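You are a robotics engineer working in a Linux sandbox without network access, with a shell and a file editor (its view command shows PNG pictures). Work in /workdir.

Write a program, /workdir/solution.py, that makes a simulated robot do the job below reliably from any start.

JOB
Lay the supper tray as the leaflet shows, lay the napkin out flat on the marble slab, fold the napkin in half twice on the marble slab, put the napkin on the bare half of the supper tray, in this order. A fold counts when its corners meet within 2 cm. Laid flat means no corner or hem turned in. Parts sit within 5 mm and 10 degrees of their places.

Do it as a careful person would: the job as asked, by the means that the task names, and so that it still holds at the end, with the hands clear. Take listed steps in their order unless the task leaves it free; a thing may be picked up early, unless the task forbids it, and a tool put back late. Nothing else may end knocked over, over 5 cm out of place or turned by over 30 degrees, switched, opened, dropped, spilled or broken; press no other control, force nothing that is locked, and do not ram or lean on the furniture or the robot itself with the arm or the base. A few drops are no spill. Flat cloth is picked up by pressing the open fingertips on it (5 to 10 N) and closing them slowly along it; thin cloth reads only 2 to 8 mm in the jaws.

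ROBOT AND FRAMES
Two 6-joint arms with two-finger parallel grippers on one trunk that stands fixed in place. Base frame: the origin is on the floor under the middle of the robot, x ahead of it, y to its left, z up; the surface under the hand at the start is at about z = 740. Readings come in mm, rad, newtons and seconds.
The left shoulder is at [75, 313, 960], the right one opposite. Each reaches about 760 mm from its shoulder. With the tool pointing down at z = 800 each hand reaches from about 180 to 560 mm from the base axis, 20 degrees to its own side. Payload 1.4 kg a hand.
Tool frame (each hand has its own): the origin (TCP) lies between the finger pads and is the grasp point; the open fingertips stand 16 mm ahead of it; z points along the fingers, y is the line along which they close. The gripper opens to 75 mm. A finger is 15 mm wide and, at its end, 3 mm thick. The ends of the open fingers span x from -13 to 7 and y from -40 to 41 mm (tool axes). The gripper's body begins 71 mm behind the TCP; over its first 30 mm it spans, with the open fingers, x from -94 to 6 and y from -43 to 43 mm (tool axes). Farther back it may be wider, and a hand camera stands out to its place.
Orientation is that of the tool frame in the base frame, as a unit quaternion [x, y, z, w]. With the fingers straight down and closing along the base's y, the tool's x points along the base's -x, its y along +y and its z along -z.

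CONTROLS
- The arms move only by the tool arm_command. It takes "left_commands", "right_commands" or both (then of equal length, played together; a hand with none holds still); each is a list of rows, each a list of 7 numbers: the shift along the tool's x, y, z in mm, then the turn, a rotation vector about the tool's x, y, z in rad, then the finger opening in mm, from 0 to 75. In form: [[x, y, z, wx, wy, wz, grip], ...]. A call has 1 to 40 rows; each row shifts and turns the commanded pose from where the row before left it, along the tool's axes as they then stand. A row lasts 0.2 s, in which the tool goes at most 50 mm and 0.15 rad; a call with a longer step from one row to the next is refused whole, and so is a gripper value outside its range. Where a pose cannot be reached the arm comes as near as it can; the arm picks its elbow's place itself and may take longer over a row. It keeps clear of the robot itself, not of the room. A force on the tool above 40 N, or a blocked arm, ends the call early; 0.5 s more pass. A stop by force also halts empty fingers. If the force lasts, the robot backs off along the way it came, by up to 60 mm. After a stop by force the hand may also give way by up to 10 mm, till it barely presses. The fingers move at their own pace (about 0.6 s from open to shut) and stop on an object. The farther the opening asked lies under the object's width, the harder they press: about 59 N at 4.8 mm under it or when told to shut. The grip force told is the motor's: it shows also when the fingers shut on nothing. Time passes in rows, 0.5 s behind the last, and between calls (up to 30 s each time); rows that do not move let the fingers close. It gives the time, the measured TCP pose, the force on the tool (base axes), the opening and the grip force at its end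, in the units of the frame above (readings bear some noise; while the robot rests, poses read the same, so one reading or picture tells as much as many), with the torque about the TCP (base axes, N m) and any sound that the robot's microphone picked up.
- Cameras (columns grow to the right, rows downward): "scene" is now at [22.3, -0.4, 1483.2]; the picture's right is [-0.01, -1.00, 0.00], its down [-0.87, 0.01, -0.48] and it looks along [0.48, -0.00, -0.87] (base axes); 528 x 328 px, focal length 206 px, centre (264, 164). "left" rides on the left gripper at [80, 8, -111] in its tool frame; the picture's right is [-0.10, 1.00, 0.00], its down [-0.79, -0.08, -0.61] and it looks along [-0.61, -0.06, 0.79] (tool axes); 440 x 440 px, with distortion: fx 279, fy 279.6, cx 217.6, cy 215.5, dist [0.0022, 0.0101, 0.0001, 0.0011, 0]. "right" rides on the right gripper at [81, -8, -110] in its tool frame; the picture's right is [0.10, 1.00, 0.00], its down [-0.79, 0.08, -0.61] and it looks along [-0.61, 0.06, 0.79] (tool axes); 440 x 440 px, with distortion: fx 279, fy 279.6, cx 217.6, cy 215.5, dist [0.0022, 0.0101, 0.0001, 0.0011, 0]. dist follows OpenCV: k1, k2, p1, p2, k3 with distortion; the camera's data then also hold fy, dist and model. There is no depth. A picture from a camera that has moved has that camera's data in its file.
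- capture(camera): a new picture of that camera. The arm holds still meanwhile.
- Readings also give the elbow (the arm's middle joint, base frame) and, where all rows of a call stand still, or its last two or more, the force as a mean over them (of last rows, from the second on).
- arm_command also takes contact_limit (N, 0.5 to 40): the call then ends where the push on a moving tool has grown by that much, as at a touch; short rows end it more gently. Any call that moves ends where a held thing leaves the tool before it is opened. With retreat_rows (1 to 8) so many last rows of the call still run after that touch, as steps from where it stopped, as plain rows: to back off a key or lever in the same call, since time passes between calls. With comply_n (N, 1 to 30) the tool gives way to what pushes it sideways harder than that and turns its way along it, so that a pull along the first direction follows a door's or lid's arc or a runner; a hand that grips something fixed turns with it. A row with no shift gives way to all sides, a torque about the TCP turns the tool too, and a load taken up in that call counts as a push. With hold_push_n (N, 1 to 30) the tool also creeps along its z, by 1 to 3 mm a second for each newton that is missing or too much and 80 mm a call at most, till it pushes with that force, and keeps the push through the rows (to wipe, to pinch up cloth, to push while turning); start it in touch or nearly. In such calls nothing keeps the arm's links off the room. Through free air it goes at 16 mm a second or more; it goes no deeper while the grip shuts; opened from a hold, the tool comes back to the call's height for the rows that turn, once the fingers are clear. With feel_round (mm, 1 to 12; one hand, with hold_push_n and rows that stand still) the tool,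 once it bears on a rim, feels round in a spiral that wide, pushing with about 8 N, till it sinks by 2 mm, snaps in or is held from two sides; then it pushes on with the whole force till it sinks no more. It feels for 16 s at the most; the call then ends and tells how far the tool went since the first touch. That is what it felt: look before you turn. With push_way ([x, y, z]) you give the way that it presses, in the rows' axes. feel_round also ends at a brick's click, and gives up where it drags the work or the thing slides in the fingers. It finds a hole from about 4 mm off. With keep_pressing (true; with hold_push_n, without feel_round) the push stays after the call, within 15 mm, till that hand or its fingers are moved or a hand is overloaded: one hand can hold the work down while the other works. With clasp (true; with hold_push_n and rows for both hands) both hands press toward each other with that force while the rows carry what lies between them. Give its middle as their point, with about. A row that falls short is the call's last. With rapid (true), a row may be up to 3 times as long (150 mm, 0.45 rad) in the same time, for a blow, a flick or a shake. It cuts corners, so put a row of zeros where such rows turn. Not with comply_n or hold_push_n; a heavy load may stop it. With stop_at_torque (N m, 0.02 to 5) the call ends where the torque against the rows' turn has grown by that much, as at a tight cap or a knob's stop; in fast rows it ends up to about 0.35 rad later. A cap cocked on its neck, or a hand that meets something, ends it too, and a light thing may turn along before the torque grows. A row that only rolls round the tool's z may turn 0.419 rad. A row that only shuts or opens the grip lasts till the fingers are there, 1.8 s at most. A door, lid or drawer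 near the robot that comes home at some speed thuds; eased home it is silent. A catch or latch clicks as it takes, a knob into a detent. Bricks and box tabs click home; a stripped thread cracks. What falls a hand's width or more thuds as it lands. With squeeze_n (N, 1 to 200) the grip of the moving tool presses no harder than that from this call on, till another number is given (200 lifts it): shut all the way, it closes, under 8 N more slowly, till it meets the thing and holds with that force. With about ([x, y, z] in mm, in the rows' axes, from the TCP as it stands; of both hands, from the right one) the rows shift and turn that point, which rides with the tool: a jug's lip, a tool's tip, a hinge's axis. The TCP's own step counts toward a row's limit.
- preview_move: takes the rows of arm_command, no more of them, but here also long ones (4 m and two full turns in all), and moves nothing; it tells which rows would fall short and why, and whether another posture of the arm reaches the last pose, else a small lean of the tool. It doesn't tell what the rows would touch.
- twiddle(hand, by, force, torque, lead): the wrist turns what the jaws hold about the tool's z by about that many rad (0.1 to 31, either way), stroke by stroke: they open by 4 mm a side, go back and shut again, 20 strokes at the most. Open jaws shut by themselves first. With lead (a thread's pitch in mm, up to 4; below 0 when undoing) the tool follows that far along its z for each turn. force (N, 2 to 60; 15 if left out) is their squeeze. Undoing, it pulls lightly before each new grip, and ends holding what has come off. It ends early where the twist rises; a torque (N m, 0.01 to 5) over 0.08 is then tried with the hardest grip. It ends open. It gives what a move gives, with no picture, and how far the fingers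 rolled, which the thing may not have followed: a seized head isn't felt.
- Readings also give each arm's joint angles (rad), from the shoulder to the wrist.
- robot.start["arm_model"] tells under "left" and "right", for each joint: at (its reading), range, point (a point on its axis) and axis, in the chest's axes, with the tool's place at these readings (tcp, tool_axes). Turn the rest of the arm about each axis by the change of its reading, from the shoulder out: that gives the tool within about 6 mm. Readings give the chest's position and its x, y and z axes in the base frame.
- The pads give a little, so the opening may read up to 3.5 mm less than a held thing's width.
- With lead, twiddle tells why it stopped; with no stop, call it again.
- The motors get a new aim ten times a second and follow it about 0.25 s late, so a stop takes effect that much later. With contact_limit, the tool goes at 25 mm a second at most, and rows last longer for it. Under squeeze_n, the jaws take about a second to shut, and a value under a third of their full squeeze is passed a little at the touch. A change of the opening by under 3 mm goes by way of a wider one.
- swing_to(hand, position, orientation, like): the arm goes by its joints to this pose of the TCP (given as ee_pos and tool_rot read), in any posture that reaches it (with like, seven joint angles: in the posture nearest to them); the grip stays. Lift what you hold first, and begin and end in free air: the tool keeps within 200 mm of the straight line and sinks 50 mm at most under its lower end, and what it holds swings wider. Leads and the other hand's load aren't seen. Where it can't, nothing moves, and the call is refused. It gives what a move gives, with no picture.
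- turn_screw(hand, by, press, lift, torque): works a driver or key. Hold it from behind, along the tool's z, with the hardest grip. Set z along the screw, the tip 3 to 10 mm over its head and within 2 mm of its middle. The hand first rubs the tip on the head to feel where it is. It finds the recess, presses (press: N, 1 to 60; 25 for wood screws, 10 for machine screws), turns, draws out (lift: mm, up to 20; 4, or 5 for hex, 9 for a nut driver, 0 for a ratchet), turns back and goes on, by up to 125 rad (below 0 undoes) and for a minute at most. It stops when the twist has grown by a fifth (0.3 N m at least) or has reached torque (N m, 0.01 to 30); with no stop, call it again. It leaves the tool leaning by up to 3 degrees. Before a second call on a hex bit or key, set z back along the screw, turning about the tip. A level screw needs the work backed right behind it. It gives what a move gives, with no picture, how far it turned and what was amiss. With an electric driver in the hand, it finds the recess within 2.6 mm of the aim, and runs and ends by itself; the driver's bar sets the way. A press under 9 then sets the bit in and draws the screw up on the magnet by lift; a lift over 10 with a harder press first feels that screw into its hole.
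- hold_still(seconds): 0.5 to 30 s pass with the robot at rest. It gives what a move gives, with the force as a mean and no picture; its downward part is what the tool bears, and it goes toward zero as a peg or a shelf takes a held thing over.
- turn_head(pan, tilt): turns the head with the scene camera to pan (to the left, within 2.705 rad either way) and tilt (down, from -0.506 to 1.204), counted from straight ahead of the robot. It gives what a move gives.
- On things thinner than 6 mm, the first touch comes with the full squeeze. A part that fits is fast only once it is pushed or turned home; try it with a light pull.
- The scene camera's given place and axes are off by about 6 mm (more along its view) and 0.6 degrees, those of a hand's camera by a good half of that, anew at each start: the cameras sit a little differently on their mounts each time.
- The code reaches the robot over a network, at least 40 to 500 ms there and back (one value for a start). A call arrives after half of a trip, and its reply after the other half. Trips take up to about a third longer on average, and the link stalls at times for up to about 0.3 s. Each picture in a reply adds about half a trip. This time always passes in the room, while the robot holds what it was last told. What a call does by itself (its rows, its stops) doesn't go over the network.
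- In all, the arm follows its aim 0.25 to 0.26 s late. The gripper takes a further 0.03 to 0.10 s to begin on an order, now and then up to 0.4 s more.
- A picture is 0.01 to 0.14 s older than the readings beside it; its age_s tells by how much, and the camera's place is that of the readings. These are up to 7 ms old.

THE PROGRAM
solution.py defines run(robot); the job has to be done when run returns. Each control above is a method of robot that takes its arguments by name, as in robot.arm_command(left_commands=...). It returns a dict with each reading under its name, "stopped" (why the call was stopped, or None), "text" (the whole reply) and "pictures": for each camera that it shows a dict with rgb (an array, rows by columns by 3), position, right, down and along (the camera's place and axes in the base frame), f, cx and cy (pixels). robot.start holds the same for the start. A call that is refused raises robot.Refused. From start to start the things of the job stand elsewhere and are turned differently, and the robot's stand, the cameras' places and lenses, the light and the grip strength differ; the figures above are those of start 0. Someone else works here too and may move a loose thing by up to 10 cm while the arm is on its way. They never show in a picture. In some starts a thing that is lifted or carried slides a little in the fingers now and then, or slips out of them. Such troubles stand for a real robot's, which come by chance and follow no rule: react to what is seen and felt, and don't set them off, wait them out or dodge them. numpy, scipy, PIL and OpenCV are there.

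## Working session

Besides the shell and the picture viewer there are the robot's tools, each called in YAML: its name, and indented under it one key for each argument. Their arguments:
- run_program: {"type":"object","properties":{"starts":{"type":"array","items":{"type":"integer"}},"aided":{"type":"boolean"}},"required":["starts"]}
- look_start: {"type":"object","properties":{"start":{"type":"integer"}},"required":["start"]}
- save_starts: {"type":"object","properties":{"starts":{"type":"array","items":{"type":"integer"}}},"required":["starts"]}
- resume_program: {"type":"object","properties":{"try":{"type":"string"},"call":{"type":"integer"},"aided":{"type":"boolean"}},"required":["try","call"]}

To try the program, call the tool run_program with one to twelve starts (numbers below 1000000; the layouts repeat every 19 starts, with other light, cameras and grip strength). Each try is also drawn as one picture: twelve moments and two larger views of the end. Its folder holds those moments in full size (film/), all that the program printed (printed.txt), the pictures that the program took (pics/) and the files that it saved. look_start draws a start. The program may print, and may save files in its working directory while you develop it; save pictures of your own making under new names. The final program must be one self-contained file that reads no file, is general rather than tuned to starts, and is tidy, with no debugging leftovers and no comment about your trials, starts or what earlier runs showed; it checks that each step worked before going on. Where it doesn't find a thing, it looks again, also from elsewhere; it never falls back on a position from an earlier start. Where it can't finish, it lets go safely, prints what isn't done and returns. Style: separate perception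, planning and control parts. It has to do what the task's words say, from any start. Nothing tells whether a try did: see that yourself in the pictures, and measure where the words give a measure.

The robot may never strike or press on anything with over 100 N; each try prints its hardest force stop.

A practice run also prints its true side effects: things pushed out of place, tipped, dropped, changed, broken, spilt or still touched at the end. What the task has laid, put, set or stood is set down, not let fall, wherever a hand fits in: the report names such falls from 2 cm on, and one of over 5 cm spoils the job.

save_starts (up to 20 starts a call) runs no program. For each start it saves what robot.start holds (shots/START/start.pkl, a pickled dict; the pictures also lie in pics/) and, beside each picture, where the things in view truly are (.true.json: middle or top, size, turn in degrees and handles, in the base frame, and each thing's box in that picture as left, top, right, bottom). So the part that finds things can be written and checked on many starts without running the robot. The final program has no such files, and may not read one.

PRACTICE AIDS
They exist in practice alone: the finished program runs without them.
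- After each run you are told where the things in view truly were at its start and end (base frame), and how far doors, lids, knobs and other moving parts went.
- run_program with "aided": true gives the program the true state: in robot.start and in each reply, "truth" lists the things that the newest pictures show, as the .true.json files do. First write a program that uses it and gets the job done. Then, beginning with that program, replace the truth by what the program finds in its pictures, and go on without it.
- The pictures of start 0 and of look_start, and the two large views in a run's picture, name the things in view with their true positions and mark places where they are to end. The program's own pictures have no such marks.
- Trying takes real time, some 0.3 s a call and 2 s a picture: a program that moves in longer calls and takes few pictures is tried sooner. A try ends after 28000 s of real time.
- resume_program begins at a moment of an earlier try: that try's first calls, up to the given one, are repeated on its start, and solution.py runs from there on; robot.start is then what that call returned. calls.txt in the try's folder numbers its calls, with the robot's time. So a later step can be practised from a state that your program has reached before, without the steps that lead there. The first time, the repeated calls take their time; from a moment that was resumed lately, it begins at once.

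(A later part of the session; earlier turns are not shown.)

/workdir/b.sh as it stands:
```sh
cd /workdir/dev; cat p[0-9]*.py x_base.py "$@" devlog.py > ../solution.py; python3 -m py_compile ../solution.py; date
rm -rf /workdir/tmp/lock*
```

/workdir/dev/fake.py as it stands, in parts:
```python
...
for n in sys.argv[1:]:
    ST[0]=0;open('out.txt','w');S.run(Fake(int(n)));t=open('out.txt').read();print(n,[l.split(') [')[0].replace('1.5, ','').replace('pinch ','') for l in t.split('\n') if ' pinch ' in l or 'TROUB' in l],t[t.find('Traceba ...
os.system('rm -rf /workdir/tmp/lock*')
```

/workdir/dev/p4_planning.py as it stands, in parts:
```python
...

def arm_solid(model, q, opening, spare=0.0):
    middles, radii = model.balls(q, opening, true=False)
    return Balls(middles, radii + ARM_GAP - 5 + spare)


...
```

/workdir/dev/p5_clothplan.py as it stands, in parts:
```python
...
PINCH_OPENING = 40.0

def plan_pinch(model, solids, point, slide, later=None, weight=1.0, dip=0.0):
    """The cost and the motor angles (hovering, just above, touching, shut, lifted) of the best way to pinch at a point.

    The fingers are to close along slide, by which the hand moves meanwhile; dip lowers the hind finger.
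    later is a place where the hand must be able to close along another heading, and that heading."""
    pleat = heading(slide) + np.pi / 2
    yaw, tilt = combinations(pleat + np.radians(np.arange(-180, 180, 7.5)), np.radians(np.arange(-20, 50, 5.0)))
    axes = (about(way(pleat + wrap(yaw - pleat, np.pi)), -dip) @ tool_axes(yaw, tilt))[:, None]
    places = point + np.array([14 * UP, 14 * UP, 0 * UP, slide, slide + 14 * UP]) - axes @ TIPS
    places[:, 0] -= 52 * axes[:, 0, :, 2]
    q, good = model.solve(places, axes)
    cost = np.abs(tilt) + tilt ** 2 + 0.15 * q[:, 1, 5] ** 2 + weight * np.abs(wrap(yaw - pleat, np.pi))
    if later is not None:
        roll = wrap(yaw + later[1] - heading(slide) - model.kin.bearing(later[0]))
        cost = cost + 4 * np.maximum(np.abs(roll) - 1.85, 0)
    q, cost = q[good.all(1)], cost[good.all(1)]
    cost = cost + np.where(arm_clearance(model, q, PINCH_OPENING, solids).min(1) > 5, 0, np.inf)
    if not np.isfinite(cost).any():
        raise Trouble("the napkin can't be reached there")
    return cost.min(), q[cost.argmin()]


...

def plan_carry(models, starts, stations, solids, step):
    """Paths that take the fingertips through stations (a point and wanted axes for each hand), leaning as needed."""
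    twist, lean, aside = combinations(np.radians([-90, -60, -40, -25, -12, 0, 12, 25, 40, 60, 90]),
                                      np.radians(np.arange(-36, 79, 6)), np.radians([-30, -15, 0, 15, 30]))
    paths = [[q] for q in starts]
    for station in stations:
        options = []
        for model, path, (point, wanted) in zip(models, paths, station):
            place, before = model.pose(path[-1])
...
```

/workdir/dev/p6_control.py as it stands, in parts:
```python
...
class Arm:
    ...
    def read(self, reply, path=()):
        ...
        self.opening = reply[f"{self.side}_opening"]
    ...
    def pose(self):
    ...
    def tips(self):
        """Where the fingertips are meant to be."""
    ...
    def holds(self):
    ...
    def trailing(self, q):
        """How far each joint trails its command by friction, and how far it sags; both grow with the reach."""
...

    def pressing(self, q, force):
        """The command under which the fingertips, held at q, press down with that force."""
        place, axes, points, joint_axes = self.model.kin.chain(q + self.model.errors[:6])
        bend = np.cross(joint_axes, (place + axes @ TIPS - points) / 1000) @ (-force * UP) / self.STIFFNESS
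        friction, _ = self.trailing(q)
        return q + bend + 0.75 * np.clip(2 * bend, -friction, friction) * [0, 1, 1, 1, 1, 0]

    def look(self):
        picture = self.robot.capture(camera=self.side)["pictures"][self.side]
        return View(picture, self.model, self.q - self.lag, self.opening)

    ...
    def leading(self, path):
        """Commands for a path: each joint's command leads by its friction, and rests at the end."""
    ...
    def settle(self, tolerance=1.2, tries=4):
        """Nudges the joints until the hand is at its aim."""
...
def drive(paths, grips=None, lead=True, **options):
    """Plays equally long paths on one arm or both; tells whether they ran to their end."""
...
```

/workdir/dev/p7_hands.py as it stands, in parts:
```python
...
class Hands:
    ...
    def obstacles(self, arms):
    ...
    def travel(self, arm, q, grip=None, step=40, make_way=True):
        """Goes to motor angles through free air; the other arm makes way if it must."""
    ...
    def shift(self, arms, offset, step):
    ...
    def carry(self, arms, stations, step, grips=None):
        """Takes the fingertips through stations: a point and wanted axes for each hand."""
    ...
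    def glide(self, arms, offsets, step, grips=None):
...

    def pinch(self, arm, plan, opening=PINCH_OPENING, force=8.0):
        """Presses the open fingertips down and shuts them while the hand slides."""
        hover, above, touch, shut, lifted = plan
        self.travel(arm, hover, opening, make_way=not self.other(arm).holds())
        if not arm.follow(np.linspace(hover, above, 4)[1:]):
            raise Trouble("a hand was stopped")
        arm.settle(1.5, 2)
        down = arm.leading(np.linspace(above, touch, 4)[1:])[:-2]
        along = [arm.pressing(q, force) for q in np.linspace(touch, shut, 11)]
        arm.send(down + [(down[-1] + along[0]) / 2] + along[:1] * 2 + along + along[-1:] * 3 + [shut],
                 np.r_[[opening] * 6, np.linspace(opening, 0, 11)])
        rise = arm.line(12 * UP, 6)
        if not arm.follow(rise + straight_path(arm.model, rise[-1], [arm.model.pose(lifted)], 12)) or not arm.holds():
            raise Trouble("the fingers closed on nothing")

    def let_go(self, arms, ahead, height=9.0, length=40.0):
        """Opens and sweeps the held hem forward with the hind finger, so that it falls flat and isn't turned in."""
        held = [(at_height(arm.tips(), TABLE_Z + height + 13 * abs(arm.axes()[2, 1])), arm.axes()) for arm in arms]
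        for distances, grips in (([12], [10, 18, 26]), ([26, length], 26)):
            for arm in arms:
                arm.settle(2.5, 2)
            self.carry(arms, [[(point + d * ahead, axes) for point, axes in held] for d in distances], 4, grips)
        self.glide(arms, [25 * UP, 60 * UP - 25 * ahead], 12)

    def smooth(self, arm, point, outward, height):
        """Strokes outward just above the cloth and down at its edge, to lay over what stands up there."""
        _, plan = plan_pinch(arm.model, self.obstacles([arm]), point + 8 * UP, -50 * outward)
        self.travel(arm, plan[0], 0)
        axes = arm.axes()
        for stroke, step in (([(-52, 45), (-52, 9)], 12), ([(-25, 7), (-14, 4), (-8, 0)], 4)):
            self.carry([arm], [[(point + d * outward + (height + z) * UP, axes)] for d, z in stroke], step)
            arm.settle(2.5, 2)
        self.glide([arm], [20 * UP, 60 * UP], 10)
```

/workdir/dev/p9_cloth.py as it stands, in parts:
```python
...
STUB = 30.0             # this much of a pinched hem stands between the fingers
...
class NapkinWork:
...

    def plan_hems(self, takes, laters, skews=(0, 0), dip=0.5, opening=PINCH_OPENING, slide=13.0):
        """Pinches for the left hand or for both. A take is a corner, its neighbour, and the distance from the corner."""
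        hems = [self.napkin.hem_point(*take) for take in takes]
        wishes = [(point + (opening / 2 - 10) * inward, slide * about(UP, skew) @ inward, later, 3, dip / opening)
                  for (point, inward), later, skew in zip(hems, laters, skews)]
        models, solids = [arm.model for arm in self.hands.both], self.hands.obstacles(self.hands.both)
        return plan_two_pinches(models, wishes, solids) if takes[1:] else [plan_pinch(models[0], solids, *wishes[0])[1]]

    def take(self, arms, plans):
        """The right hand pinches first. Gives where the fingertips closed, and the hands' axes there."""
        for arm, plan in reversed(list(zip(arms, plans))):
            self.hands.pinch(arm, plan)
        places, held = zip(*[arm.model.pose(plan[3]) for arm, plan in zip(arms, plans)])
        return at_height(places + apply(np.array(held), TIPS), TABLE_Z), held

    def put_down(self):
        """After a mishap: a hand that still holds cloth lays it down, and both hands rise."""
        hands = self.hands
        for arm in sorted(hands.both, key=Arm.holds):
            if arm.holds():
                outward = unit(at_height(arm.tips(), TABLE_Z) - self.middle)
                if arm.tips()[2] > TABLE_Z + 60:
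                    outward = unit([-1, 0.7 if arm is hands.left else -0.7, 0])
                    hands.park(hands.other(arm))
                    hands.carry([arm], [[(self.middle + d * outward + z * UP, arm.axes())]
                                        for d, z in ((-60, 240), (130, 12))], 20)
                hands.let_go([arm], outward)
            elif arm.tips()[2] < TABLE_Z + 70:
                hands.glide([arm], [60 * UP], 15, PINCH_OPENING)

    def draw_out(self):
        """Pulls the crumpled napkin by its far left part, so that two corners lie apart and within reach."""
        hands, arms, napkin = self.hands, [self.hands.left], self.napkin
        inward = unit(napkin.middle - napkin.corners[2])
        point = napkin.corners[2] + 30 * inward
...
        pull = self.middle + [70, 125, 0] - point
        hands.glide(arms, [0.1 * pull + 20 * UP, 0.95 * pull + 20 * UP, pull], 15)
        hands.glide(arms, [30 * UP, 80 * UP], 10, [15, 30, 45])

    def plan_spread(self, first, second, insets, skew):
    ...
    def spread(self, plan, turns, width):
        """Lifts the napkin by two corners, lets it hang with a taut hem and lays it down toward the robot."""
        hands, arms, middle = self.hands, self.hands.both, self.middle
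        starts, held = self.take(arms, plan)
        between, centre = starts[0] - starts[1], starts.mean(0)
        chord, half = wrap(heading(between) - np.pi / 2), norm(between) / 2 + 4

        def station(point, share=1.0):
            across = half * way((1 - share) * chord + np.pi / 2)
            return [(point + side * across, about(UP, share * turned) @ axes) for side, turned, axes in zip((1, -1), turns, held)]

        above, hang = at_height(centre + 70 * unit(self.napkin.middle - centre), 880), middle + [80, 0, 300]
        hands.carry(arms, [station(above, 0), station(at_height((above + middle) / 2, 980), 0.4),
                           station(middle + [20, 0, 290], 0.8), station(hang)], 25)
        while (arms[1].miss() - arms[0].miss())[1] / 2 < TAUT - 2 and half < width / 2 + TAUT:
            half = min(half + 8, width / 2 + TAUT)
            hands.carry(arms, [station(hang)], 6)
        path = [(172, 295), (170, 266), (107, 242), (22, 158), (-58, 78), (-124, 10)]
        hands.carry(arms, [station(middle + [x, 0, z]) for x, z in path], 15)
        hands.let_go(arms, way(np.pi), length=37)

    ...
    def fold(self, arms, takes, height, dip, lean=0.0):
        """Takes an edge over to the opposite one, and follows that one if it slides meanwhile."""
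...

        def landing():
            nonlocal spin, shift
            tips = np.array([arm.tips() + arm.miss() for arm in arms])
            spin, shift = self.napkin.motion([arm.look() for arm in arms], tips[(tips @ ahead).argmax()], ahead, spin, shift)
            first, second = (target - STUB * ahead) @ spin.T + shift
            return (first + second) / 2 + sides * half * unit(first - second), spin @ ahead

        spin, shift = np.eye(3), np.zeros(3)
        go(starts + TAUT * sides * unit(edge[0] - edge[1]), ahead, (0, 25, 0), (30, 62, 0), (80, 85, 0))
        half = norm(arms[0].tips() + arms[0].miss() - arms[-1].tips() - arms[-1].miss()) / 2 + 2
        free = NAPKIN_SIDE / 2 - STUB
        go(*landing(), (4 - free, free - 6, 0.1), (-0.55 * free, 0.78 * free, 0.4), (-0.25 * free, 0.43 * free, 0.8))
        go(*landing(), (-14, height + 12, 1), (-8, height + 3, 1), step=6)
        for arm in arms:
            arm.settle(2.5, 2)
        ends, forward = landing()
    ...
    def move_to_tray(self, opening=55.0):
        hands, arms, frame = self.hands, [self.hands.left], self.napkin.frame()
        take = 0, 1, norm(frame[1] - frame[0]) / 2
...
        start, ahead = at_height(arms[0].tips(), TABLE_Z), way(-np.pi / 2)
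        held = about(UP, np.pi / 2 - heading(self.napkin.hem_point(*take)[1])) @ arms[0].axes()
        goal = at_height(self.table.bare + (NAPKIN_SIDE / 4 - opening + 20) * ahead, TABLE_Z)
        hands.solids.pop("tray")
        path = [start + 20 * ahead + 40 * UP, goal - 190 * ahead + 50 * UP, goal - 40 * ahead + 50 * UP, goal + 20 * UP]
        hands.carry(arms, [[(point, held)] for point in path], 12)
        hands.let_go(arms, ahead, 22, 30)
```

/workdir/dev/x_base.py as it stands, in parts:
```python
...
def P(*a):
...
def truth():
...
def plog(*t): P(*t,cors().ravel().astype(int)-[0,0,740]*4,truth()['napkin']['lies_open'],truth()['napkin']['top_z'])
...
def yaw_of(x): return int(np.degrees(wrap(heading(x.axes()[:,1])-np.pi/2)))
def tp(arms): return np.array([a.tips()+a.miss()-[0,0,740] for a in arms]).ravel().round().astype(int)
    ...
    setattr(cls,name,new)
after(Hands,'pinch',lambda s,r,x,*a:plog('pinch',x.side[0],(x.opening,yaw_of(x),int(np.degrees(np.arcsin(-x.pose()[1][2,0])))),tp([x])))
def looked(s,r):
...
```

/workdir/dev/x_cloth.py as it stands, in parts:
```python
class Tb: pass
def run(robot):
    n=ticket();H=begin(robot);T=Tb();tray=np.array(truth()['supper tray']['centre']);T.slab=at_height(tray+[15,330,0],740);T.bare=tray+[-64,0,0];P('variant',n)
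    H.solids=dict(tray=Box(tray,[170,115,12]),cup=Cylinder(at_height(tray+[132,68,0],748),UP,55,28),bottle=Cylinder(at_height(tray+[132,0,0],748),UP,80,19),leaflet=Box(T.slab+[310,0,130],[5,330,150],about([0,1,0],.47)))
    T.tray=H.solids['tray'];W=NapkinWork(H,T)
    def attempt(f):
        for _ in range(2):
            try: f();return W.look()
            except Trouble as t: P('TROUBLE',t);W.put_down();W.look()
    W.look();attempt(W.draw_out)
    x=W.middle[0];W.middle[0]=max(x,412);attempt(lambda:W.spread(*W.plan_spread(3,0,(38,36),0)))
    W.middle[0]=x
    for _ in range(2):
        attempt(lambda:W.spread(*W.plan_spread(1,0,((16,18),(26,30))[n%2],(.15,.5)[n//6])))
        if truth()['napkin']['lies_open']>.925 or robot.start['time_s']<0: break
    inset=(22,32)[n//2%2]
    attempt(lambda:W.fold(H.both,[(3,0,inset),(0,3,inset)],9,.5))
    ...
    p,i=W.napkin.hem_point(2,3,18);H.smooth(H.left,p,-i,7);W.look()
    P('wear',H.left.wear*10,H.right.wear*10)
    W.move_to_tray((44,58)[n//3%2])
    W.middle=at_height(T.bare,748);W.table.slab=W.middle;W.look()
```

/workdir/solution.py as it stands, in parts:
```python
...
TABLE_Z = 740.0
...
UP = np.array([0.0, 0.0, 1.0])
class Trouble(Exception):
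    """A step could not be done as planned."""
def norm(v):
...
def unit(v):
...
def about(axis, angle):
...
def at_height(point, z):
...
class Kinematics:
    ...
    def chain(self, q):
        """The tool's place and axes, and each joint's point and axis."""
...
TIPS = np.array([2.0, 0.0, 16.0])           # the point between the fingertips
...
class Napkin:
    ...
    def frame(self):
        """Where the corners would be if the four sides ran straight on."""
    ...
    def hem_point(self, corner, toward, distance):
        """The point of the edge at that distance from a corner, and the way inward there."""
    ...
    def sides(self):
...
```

View /workdir/tmp/a.png

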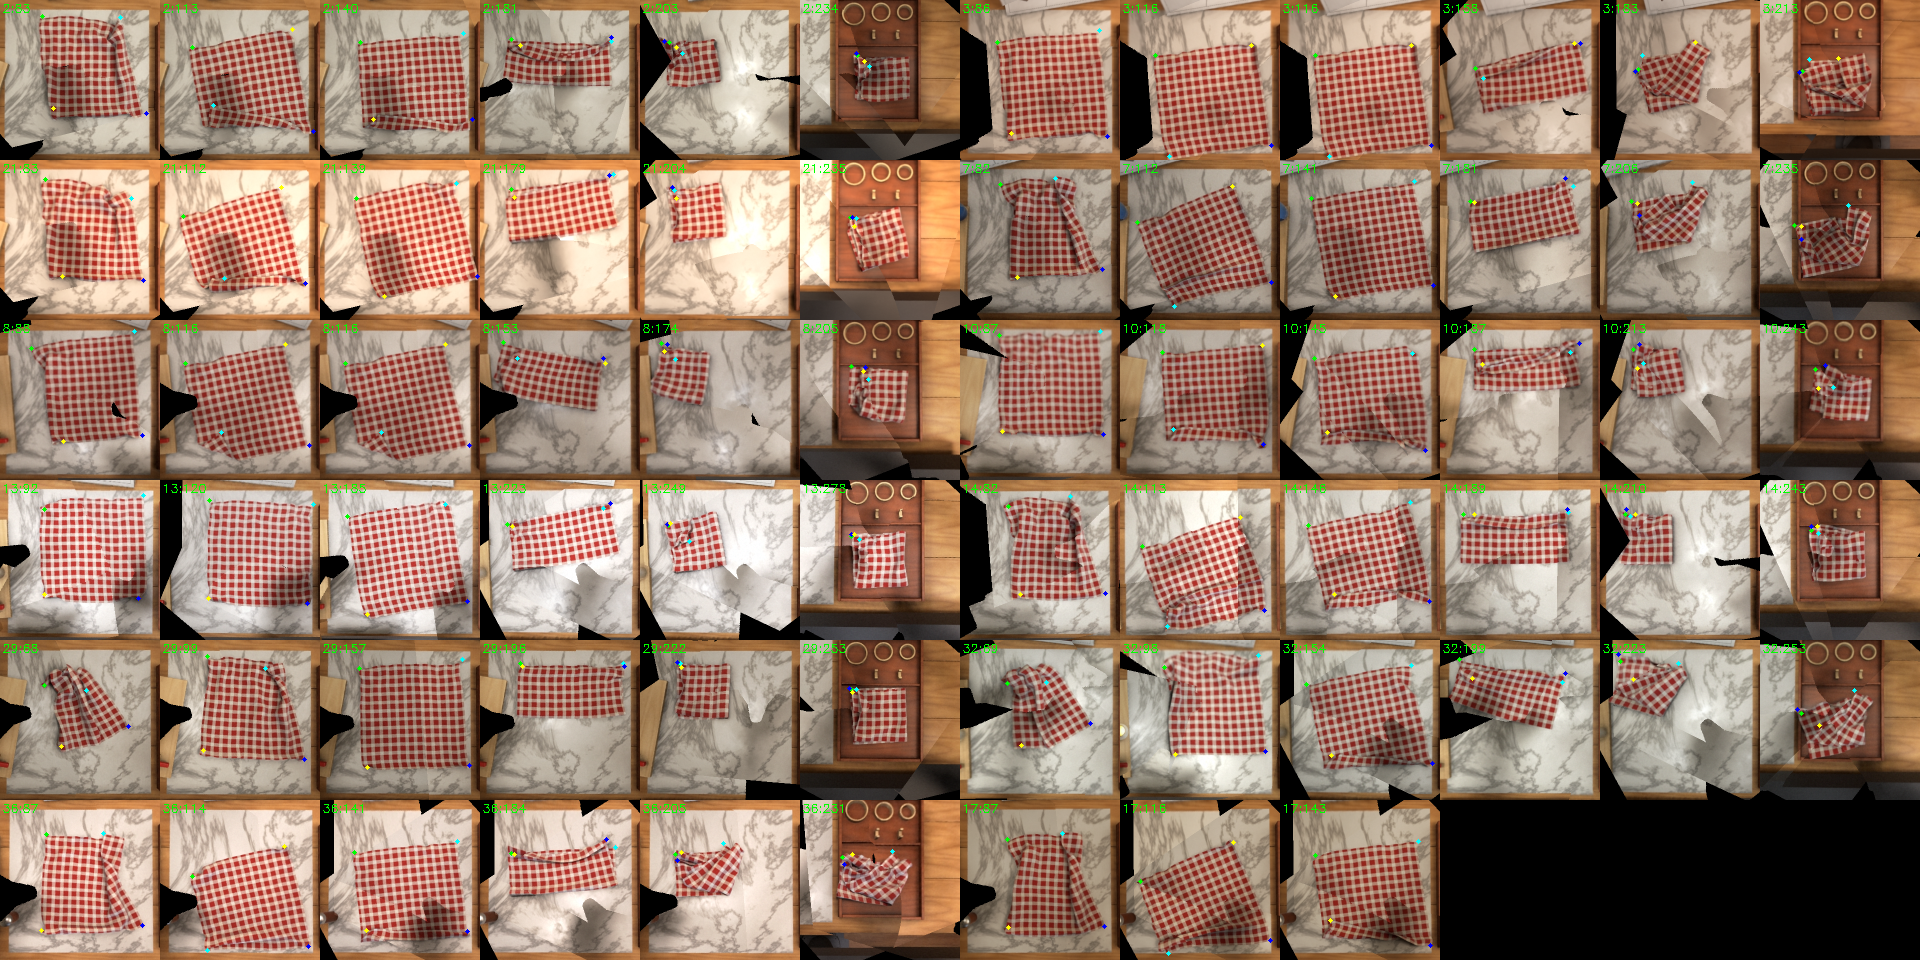

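```bash
cd /workdir && f(){ awk -v a=$2 -v b=$3 '$1+0>=a && $1+0<=b' runs/$1/out.txt | grep -v "wear" | sed 's/  */ /g' | cut -c1-170; echo; }; f 027_start10 87 145; f 027_start13 160 250;  f 027_start29 157 253; f 027_start3 116 183; f 027_start7 141 206; f 027_start21 139 235
```

```text
87 LOOK 0.9 [274 267 267 290] [10 6 8 7 3 8 6 10] [543 340 1 554 64 1 271 54 13 279 334 1] 0.91 755.0
93 pinch r (1.6, -33, 0) [287 80 12] [535 328 1 540 50 1 286 75 16 275 328 1] 0.89 765.0
99 pinch l (1.6, 40, 10) [522 90 12] [536 329 1 524 73 11 286 75 16 275 328 1] 0.89 767.0
103 landed [263 315 12 263 58 11] [124, 61] [ 0. -6. 2. 1. 9. 1.] [497 334 6 280 300 11 264 50 14 514 58 15] 0.8 777.0
110 swept [229 322 12 226 49 8] [495 334 6 283 303 2 242 59 23 515 57 14] 0.83 767.0
118 LOOK 0.84 [259 283 238 286] [19 10 3 6 5 4 2 7] [495 334 6 283 303 2 243 54 24 515 57 14] 0.83 767.0
125 pinch r (1.6, -36, -11) [249 70 12] [488 325 6 278 295 3 251 73 39 511 49 13] 0.82 779.0
129 pinch l (2.2, -140, 4) [492 72 12] [491 324 5 280 292 3 251 73 39 494 74 28] 0.8 779.0
132 landed [262 312 11 263 58 9] [-53, 61] [-0. -5. 1. 1. 5. -1.] [479 354 1 494 86 1 255 42 34 263 309 29] 0.82 774.0
139 swept [228 316 10 226 52 8] [479 354 1 493 86 1 226 51 1 242 311 16] 0.86 765.0
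145 LOOK 0.86 [266 279 238 291] [ 6 16 13 2 3 4 3 13] [479 354 1 493 86 1 226 50 1 276 318 18] 0.86 763.0

164 pinch l (1.8, 25, 0) [484 151 13] [456 387 6 238 271 29 247 56 15 500 162 19] 0.86 769.0
167 landed [255 309 10 265 70 13] [98, 81] [-7. -1. -0. 3. 10. 3.] [485 373 1 517 106 1 269 42 21 256 320 16] 0.87 771.0
177 swept [223 314 8 225 58 10] [485 373 1 517 106 1 250 44 10 217 319 12] 0.96 760.0
185 LOOK 0.96 [280 280 291 288] [ 3 9 10 11 1 6 2 2] [485 373 1 517 106 1 250 44 10 214 319 1] 0.97 751.0
192 pinch r (1.8, 91, 28) [266 73 10] [471 360 1 508 97 1 269 42 1 203 298 1] 0.93 774.0
198 pinch l (1.9, -79, -14) [227 300 13] [447 375 1 501 109 1 269 44 1 226 299 5] 0.87 774.0
201 motion seen [-12. 10. -40. 5.] true [-16. 3. -38. 1.] tips [346. 85. 828.] [447 374 1 501 109 1 353 51 82 304 319 74]
204 motion seen [ -9. 10. -37. 6.] true [-16. 3. -38. 1.] tips [452. 109. 791.] [447 374 1 501 109 1 458 75 47 393 342 38]
209 motion seen [-12. 8. -31. 5.] true [-16. 3. -35. 0.] tips [478. 117. 756.] [450 373 1 501 109 1 485 83 12 412 350 3]
210 landed [430 354 10 482 117 14] [-80, 96] [-2. 1. 0. -0. 4. 4.] [463 373 1 501 109 1 488 83 10 424 351 2] 0.48 770.0
217 swept [474 367 9 528 124 17] [463 374 1 507 110 1 525 94 4 442 353 21] 0.49 768.0
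223 LOOK 0.47 [145 281 131 296] [7 3 4 3 2 2 2 3] [463 374 1 506 110 1 521 92 13 457 361 21] 0.49 761.0
229 pinch l (7.2, 13, 0) [442 102 13] [462 372 1 484 104 1 504 90 8 463 360 15] 0.45 786.0
231 motion seen [ 1. -8. 1. -8.] true [ 6. -1. -1. -2.] tips [427. 180. 821.] [462 372 1 457 168 75 497 172 94 463 360 15]
233 motion seen [-1. -4. -1. -4.] true [ 6. -1. -1. -2.] tips [404. 301. 788.] [462 372 1 430 285 46 476 298 57 463 360 15]
237 motion seen [-4. 1. -4. 1.] true [11. 1. -1. -2.] tips [404. 323. 754.] [462 372 1 433 303 26 476 322 26 468 362 12]
238 landed [398 334 10] [10] [-5. 2. -2.] [461 372 1 425 316 23 469 334 25 466 365 11] 0.24 775.0
244 swept [388 379 10] [461 372 1 416 314 8 462 375 26 466 366 11] 0.26 766.0
249 LOOK 0.24 [152 144 135 135] [6 5 2 1 2 3 3 2] [461 372 1 416 314 8 462 374 26 466 366 11] 0.25 766.0

157 LOOK 0.95 [284 272 286 289] [ 2 5 12 12 3 4 2 4] [507 342 3 530 58 3 239 39 6 234 318 5] 0.95 755.0
163 pinch r (1.7, 90, 11) [257 72 13] [500 337 3 524 55 4 265 33 24 227 307 5] 0.91 773.0
169 pinch l (1.7, 81, -9) [255 296 13] [495 342 3 524 57 3 263 34 25 260 304 26] 0.88 777.0
172 motion seen [-7. 3. -4. 4.] true [-8. -1. -7. -1.] tips [334. 307. 825.] [499 341 4 523 57 3 335 39 102 337 313 97]
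175 motion seen [ 1. 3. -8. 2.] true [ 1. -1. -13. 1.] tips [454. 88. 790.] [508 341 4 517 59 5 448 52 60 448 327 59]
182 motion seen [ 1. 2. -10. 2.] true [ 1. -1. -11. -1.] tips [474. 323. 750.] [508 341 2 519 57 2 470 51 23 477 329 23]
183 landed [481 322 9 481 91 14] [91, 90] [-4. 1. -1. 2. 7. 4.] [510 341 2 518 57 3 475 54 24 483 329 21] 0.49 775.0
190 swept [530 323 8 527 86 13] [520 339 1 521 56 2 511 52 12 516 338 10] 0.49 755.0
196 LOOK 0.48 [135 279 146 291] [ 8 1 10 8 7 4 2 4] [519 339 1 521 56 2 511 52 12 513 334 14] 0.49 755.0
202 pinch l (2.8, 5, 0) [441 87 8] [518 338 1 508 59 9 509 59 17 511 332 14] 0.46 766.0
204 motion seen [ 0. -2. 0. -2.] true [-2. -2. -1. -1.] tips [443. 167. 820.] [518 338 1 507 135 93 515 137 98 511 332 14]
206 motion seen [-0. -1. -1. -1.] true [-2. -2. -1. -1.] tips [441. 288. 785.] [518 338 1 514 272 58 519 287 67 511 332 14]
210 motion seen [-1. 2. -1. 2.] true [-1. -1. -1. 0.] tips [445. 307. 754.] [518 339 1 516 295 41 521 309 43 512 333 14]
211 landed [442 318 11] [0] [-0. 5. -1.] [519 340 1 509 310 42 514 327 43 511 334 13] 0.25 786.0
217 swept [441 363 20] [520 340 1 520 339 17 524 347 5 510 337 10] 0.26 760.0
222 LOOK 0.24 [152 138 141 136] [3 6 4 5 2 4 4 2] [520 340 1 520 339 17 524 347 5 510 337 10] 0.26 760.0
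230 smoothed [520 340 1 522 340 12 526 347 3 513 339 6] 0.27 761.0
234 LOOK 0.24 [152 140 142 138] [5 6 5 3 2 3 3 2] [520 340 1 522 340 12 526 347 3 513 339 6] 0.27 761.0
240 pinch l (9.5, -3, 0) [442 239 10] [519 358 1 520 352 10 523 363 2 512 356 7] 0.24 767.0
242 landed [ 290 -149 23] [0] [ 4. -0. 3.] [371 -18 9 373 -31 17 375 -13 13 364 -21 17] 0.26 777.0
248 swept [ 290 -178 24] [369 -22 9 371 -36 17 372 -18 13 362 -25 17] 0.27 767.0
253 LOOK 0.24 [145 150 138 132] [2 6 6 1 3 2 6 3] [369 -22 9 371 -35 17 372 -17 13 362 -25 17] 0.27 767.0

116 LOOK 0.97 [285 285 284 292] [ 3 11 6 11 2 7 3 4] [482 451 10 204 414 16 236 134 1 510 188 21] 0.95 761.0
122 pinch r (2.0, 90, 29) [255 161 9] [465 439 10 190 385 16 258 129 5 504 176 21] 0.91 776.0
128 pinch l (1.6, -64, -19) [222 397 14] [447 450 9 215 393 1 258 129 5 503 186 21] 0.85 777.0
131 motion seen [ -6. 1. -29. -2.] true [ -7. -1. -34. -1.] tips [338. 169. 828.] [448 450 9 291 414 72 344 136 88 503 187 21]
134 motion seen [ -4. -0. -31. -5.] true [ -5. -2. -36. -3.] tips [454. 185. 790.] [446 448 9 385 423 37 460 152 48 505 186 21]
141 motion seen [-10. 3. -33. -1.] true [ -6. -8. -38. -2.] tips [477. 187. 750.] [444 449 9 402 425 2 482 154 8 504 180 19]
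142 landed [419 434 12 481 192 8] [-82, 91] [ 1. -3. 2. 1. 1. -2.] [447 452 9 407 429 2 486 159 3 505 183 18] 0.48 770.0
152 swept [465 445 10 526 203 17] [447 451 9 427 435 19 521 164 9 522 180 7] 0.49 767.0
158 LOOK 0.47 [148 300 121 294] [ 6 10 7 1 2 4 2 8] [447 452 9 419 431 17 514 163 17 516 180 14] 0.49 767.0
164 pinch l (1.6, 9, 0) [441 173 12] [445 442 10 480 431 1 494 157 31 516 177 16] 0.48 771.0
166 motion seen [-1. 8. -1. 8.] true [ 61. 0. -2. -10.] tips [423. 251. 822.] [445 442 10 480 431 1 485 244 102 517 175 16]
168 motion seen [ 1. -13. 0. -12.] true [ 61. 1. -2. -10.] tips [401. 393. 791.] [445 442 10 480 432 1 456 388 78 518 286 1]
172 motion seen [ 1. -12. 0. -11.] true [ 61. 1. -2. -10.] tips [401. 392. 756.] [445 442 10 480 432 1 455 386 38 518 286 1]
173 landed [400 401 14] [12] [ 2. -2. 2.] [445 442 10 481 432 1 443 396 40 518 286 1] 0.32 780.0
178 swept [387 446 13] [445 443 8 481 432 2 438 452 12 518 286 1] 0.32 772.0
183 LOOK 0.3 [179 221 131 137] [ 6 37 3 10 16 16 6 3] [445 443 8 481 432 2 438 452 12 518 286 1] 0.32 772.0

141 LOOK 0.97 [287 285 285 289] [ 8 5 8 14 2 5 2 2] [478 413 1 525 130 1 240 77 4 210 348 9] 0.97 759.0
147 pinch r (2.0, 102, 4) [257 118 11] [470 406 1 519 125 1 278 105 30 203 333 9] 0.91 770.0
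153 pinch l (1.8, 74, -19) [226 326 12] [454 413 1 516 133 1 278 106 31 230 327 25] 0.87 775.0
156 motion seen [ -8. 6. -17. 5.] true [-10. 3. -22. 0.] tips [303. 348. 828.] [456 413 1 515 133 1 354 118 106 305 348 101]
159 motion seen [-12. 7. -14. 6.] true [-15. 4. -14. 2.] tips [409. 376. 792.] [464 415 1 510 134 1 462 143 68 410 375 64]
166 motion seen [-15. 6. -9. 7.] true [-15. 4. -11. 4.] tips [429. 384. 772.] [467 417 1 510 134 1 477 156 27 430 383 45]
167 landed [436 386 33 472 173 13] [101, 96] [-8. -3. 23. -0. 6. 3.] [470 418 1 511 134 1 484 159 27 436 385 47] 0.47 797.0
175 swept [511 409 32 520 173 14] [471 417 1 512 133 1 537 156 1 468 404 8] 0.5 755.0
181 LOOK 0.48 [146 278 136 294] [1 2 8 3 3 2 6 3] [471 417 1 511 132 1 534 154 1 468 404 8] 0.5 755.0
187 pinch l (1.9, 15, 0) [458 161 12] [469 412 1 493 134 1 509 147 1 465 398 8] 0.46 770.0
189 motion seen [ -1. -14. -1. -14.] true [-3. -6. -2. -5.] tips [444. 240. 823.] [469 412 1 506 129 1 467 193 40 465 398 8]
191 motion seen [ 1. -11. 1. -11.] true [-3. -6. -2. -5.] tips [410. 346. 792.] [469 412 1 521 214 1 443 378 14 465 398 8]
195 motion seen [ 1. -12. 1. -12.] true [-3. -6. -2. -5.] tips [409. 367. 756.] [469 412 1 526 234 1 438 386 7 465 398 8]
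196 landed [408 376 14] [10] [-0. 2. 2.] [469 412 1 521 244 1 438 392 6 465 398 8] 0.31 782.0
201 swept [398 422 18] [470 412 1 523 246 1 432 391 11 465 398 8] 0.32 778.0
206 LOOK 0.3 [152 214 140 152] [1 7 7 6 5 7 4 3] [470 412 1 523 246 1 432 391 11 465 398 8] 0.32 778.0

139 LOOK 0.96 [288 280 285 290] [10 11 18 12 5 13 4 3] [480 450 1 519 174 1 264 116 20 209 373 3] 0.94 762.0
145 pinch r (1.9, 104, 0) [274 149 15] [480 445 1 529 168 1 278 117 15 208 375 2] 0.92 768.0
150 pinch l (1.6, 77, -4) [231 369 14] [474 449 1 531 170 1 278 117 15 239 371 25] 0.9 778.0
153 motion seen [-12. 1. -3. 2.] true [12. -3. -5. -2.] tips [308. 394. 828.] [475 448 1 531 171 1 353 135 88 309 396 98]
156 motion seen [-21. 3. 10. 6.] true [ 1. -1. 10. 2.] tips [421. 430. 791.] [490 452 1 520 173 1 459 172 39 422 430 60]
162 motion seen [-25. 7. 17. 9.] true [ 0. 0. 18. 6.] tips [452. 443. 754.] [498 456 1 519 174 1 475 182 6 454 442 23]
163 landed [468 449 14 482 215 15] [103, 97] [-0. -0. 4. 0. 5. 5.] [507 460 1 517 175 1 481 187 5 469 448 24] 0.49 776.0
173 swept [516 454 13 526 216 18] [505 463 1 545 182 0 544 192 11 482 454 14] 0.5 755.0
179 LOOK 0.49 [139 282 149 302] [ 7 2 19 10 3 4 3 4] [505 463 1 544 182 1 543 194 14 482 454 14] 0.5 757.0
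185 pinch l (2.9, 13, 0) [462 207 11] [503 458 1 521 181 3 534 190 30 480 448 13] 0.47 770.0
187 motion seen [ -2. -11. -2. -10.] true [-2. -6. -2. -5.] tips [449. 286. 822.] [503 458 1 503 251 99 519 262 103 480 448 13]
189 motion seen [ -1. -10. -2. -8.] true [-2. -6. -2. -5.] tips [433. 406. 790.] [503 458 1 500 386 69 509 410 70 480 448 13]
193 motion seen [ 1. -11. 0. -10.] true [-2. -5. -2. -5.] tips [432. 427. 758.] [503 458 1 496 417 49 505 436 41 480 449 13]
194 landed [432 432 14] [7] [1. 1. 2.] [503 459 1 497 420 42 506 436 39 480 449 13] 0.26 787.0
199 swept [418 475 18] [503 459 1 501 455 25 509 460 9 479 449 4] 0.26 765.0
204 LOOK 0.25 [150 138 146 148] [4 5 1 7 4 8 5 3] [503 459 1 501 455 25 509 460 9 479 449 4] 0.26 765.0
212 smoothed [503 459 1 504 456 22 510 461 8 479 449 3] 0.26 764.0
216 LOOK 0.24 [144 134 147 139] [ 3 4 6 3 4 10 5 2] [503 459 1 504 456 22 510 461 8 479 449 3] 0.26 764.0
222 pinch l (3.2, 6, 0) [437 370 14] [480 477 1 482 471 18 484 483 7 458 464 3] 0.2 789.0
224 landed [289 -35 24] [0] [ 3. -1. 4.] [347 81 9 345 65 25 349 76 16 322 68 17] 0.21 797.0
230 swept [290 -67 28] [347 81 9 345 65 27 349 76 17 322 69 17] 0.24 785.0
235 LOOK 0.22 [127 151 134 139] [ 7 1 12 2 5 11 3 7] [347 81 9 345 65 27 349 76 17 322 69 17] 0.24 786.0
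```

```bash
cd /workdir
python3 - <<'E'
import sys;sys.path.insert(0,'dev');from ed import *
old=open('runs/026_start2/solution.py').read()
def part(a,b): i=old.index(a);return old[i:old.index(b,i)]
cut('p5_clothplan.py',"def plan_pinch(","def plan_carry(",part("def pinch_options(","def plan_carry("))
sub('p4_planning.py',", spare=0.0):\n    middles","):\n    middles");sub('p4_planning.py'," - 5 + spare)"," - 5)")
cut('p6_control.py',"    def pressing(","    def look(",'''    def pressing(self, q, force, moved):
        """The command under which the fingertips press down with that force at q, after sliding there."""
        place, axes, points, joint_axes = self.model.kin.chain(q + self.model.errors[:6])
        bend = np.cross(joint_axes, (place + axes @ TIPS - points) / 1000) @ (-force * UP) / self.STIFFNESS
        friction, _ = self.trailing(q)
        sense = np.clip(np.clip(2 * bend / friction, -1, 1) * [0, 1, 1, 1, 1, 0] + moved / 0.006, -1, 1)
        return q + bend + 0.75 * sense * friction

''')
f='p7_hands.py'
cut(f,"    def pinch(","    def let_go(",'''    def rub(self, arms, plan, grips, force):
        """Presses the fingertips down and takes them through the openings while the hands slide."""
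        self.travel(arms[0], plan[0][0], grips[0])
        if len(arms) == 2:
            try:
                self.travel(arms[1], plan[1][0], grips[0], make_way=False)
            except Trouble:
                self.travel(arms[1], plan[1][0], grips[0])
                self.travel(arms[0], plan[0][0], grips[0], make_way=False)
        if not drive({arm: np.linspace(stops[0], stops[1], 4)[1:] for arm, stops in zip(arms, plan)}):
            raise Trouble("a hand was stopped")
        commands = {}
        for arm, (_, above, touch, end) in zip(arms, plan):
            arm.settle(1.5, 2)
            down = arm.leading(np.linspace(above, touch, 4)[1:])[:-2]
            along = [arm.pressing(q, force, q - touch) for q in np.linspace(touch, end, len(grips))]
            commands[arm] = down + [(down[-1] + along[0]) / 2] + along[:1] * 2 + along + along[-1:] * 3 + [end]
        drive(commands, np.r_[[grips[0]] * 6, grips], lead=False)

    def pinch(self, arms, plan, opening=PINCH_OPENING, force=8.0):
        self.rub(arms, plan, np.linspace(opening, 0, 11), force)
        self.shift(arms, 12 * UP, 6)
        if not all(arm.holds() for arm in arms):
            raise Trouble("the fingers closed on nothing")

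''')
cut(f,"    def smooth(",None,'''    def smooth(self, arm, point, outward, length=70.0, dip=0.07):
        """One fingertip pins the cloth at the point while the other strokes outward and lays over what stands up."""
        plan = plan_pinches([arm.model], [(point, length / 2 * outward, None)], self.obstacles([arm]), 6, dip)
        self.rub([arm], plan, np.linspace(0, length, 13), 5)
        self.glide([arm], [20 * UP, 55 * UP], 12)
''')
f='p9_cloth.py'
cut(f,"    def plan_hems(","    def put_down(",'''    def plan_hems(self, takes, laters, skews=(0, 0), dip=0.5, opening=PINCH_OPENING, slide=13.0):
        """Pinches for the left hand or for both. A take is a corner, its neighbour, and the distance from the corner."""
        hems = [self.napkin.hem_point(*take) for take in takes]
        wishes = [(point + (opening / 2 - 12) * inward, slide * about(UP, skew) @ inward, later)
                  for (point, inward), later, skew in zip(hems, laters, skews)]
        models = [arm.model for arm in self.hands.both[:len(takes)]]
        return plan_pinches(models, wishes, self.hands.obstacles(self.hands.both), 3, dip / opening)

    def take(self, arms, plan):
        self.hands.pinch(arms, plan)
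        return at_height([arm.tips() for arm in arms], TABLE_Z), [arm.axes() for arm in arms]

''')
sub(f,"hands.pinch(arms[0], plan_pinch(arms[0].model, hands.obstacles(hands.both), point, inward)[1], 50)","hands.pinch(arms, plan_pinches([arms[0].model], [(point, inward, None)], hands.obstacles(hands.both)), 50)")
sub(f,"hands.pinch(arms[0], self.plan_hems([take], [(self.table.bare, np.pi / 2)], [0], 3, opening, opening / 2)[0], opening, 10)","hands.pinch(arms, self.plan_hems([take], [(self.table.bare, np.pi / 2)], [0], 3, opening, opening / 2), opening, 10)")
sub(f,"""        hands.carry(arms, [station(middle + [x, 0, z]) for x, z in path], 15)
""","""        plog('hang', tp(arms), [yaw_of(a) for a in arms], round(half))
        hands.carry(arms, [station(middle + [x, 0, z]) for x, z in path[:2]], 15)
        plog('touch', tp(arms), [yaw_of(a) for a in arms])
        hands.carry(arms, [station(middle + [x, 0, z]) for x, z in path[2:]], 15)
""")
sub(f,"""            first, second = (target - STUB * ahead) @ spin.T + shift
""","""            if not stubs:
                stubs.extend(np.clip(STUB - 6 - 0.7 * (target @ spin.T + shift - target) @ ahead, STUB - 2, STUB + 12))
            first, second = (target - np.outer(stubs, ahead)) @ spin.T + shift
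""")
sub(f,"spin, shift = np.eye(3), np.zeros(3)","spin, shift, stubs = np.eye(3), np.zeros(3), []")
sub('x_base.py',"lambda s,r,x,*a:plog('pinch',x.side[0],(x.opening,yaw_of(x),int(np.degrees(np.arcsin(-x.pose()[1][2,0])))),tp([x]))","lambda s,r,arms,*a:plog('pinch',[(float(x.opening),yaw_of(x),int(np.degrees(np.arcsin(-x.pose()[1][2,0])))) for x in arms],tp(arms))")
sub('fake.py',"l.split(') [')[0]","l.split(')] [')[0]")
f='x_cloth.py'
cut(f,"    x=W.middle[0]","    P('wear'",'''    dip=(.05,.1)[n//6]
    def stroke(a,b,where,z=0,deep=36):
        N=W.napkin;f=N.frame();along=unit(f[b]-f[a]);L=norm(f[b]-f[a])
        for w in where:
            p,i=N.hem_point(a,b,(25,L/2,L-25)[w+1]);o=unit(-i+.45*w*along)
            try: H.smooth(H.left,p-deep*o/(o@-i)+z*UP,o,70,dip)
            except Trouble as t: P('TROUBLE',t);W.put_down()
        W.look()
    x=W.middle[0];W.middle[0]=max(x,405);attempt(lambda:W.spread(*W.plan_spread(3,0,(32,12),0)))
    W.middle[0]=x+4
    for _ in range(2):
        attempt(lambda:W.spread(*W.plan_spread(1,0,(12,12),(0,.4)[n%2])))
        s=W.napkin.sides();stroke(3,0,(0,-1,1),0,np.clip(300-min(s[0],s[2]),34,58))
        if truth()['napkin']['lies_open']>.925: break
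    inset=(22,30)[n//2%2]
    attempt(lambda:W.fold(H.both,[(3,0,inset),(0,3,inset)],9,.5))
    stroke(1,2,(0,-1,1),1,55)
    attempt(lambda:W.fold([H.left],[(1,0,W.napkin.sides()[0]/2)],11,1.8,(0,.45,.85)[n%3]))
    stroke(2,3,(0,-1),3,55)
''')
sub(f,"(44,58)[n//3%2]","(58,72)[n//3%2]")
E
sh b.sh x_cloth.py; (OMP_NUM_THREADS=1 python3 dev/fake.py 2 8 10 2>&1 | cut -c1-620); rm -rf tmp/lock*
```

```text
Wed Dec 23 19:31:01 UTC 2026
real time 18 cpu 18
2 ['48 [(-38, 0', '63 [(88, 0), (105, 35', '96 [(0, 15), (52, 15', '147 [(89, -4), (90, 5', '207 [(22, -9', '249 [(0, 0'] 

real time 16 cpu 34
8 ['48 [(-38, 0', '63 [(-91, 15), (120, 10', '96 [(-97, 45), (14, -14', '147 [(-90, 5), (90, 10', '207 [(-22, 40', '247 [(0, 0'] 

real time 17 cpu 51
10 ['48 [(-38, 0', '63 [(88, -9), (120, 10', '96 [(0, 20), (52, 15', '147 [(90, -14), (90, 5', '205 [(37, 0', '247 [(0, 0'] 
```

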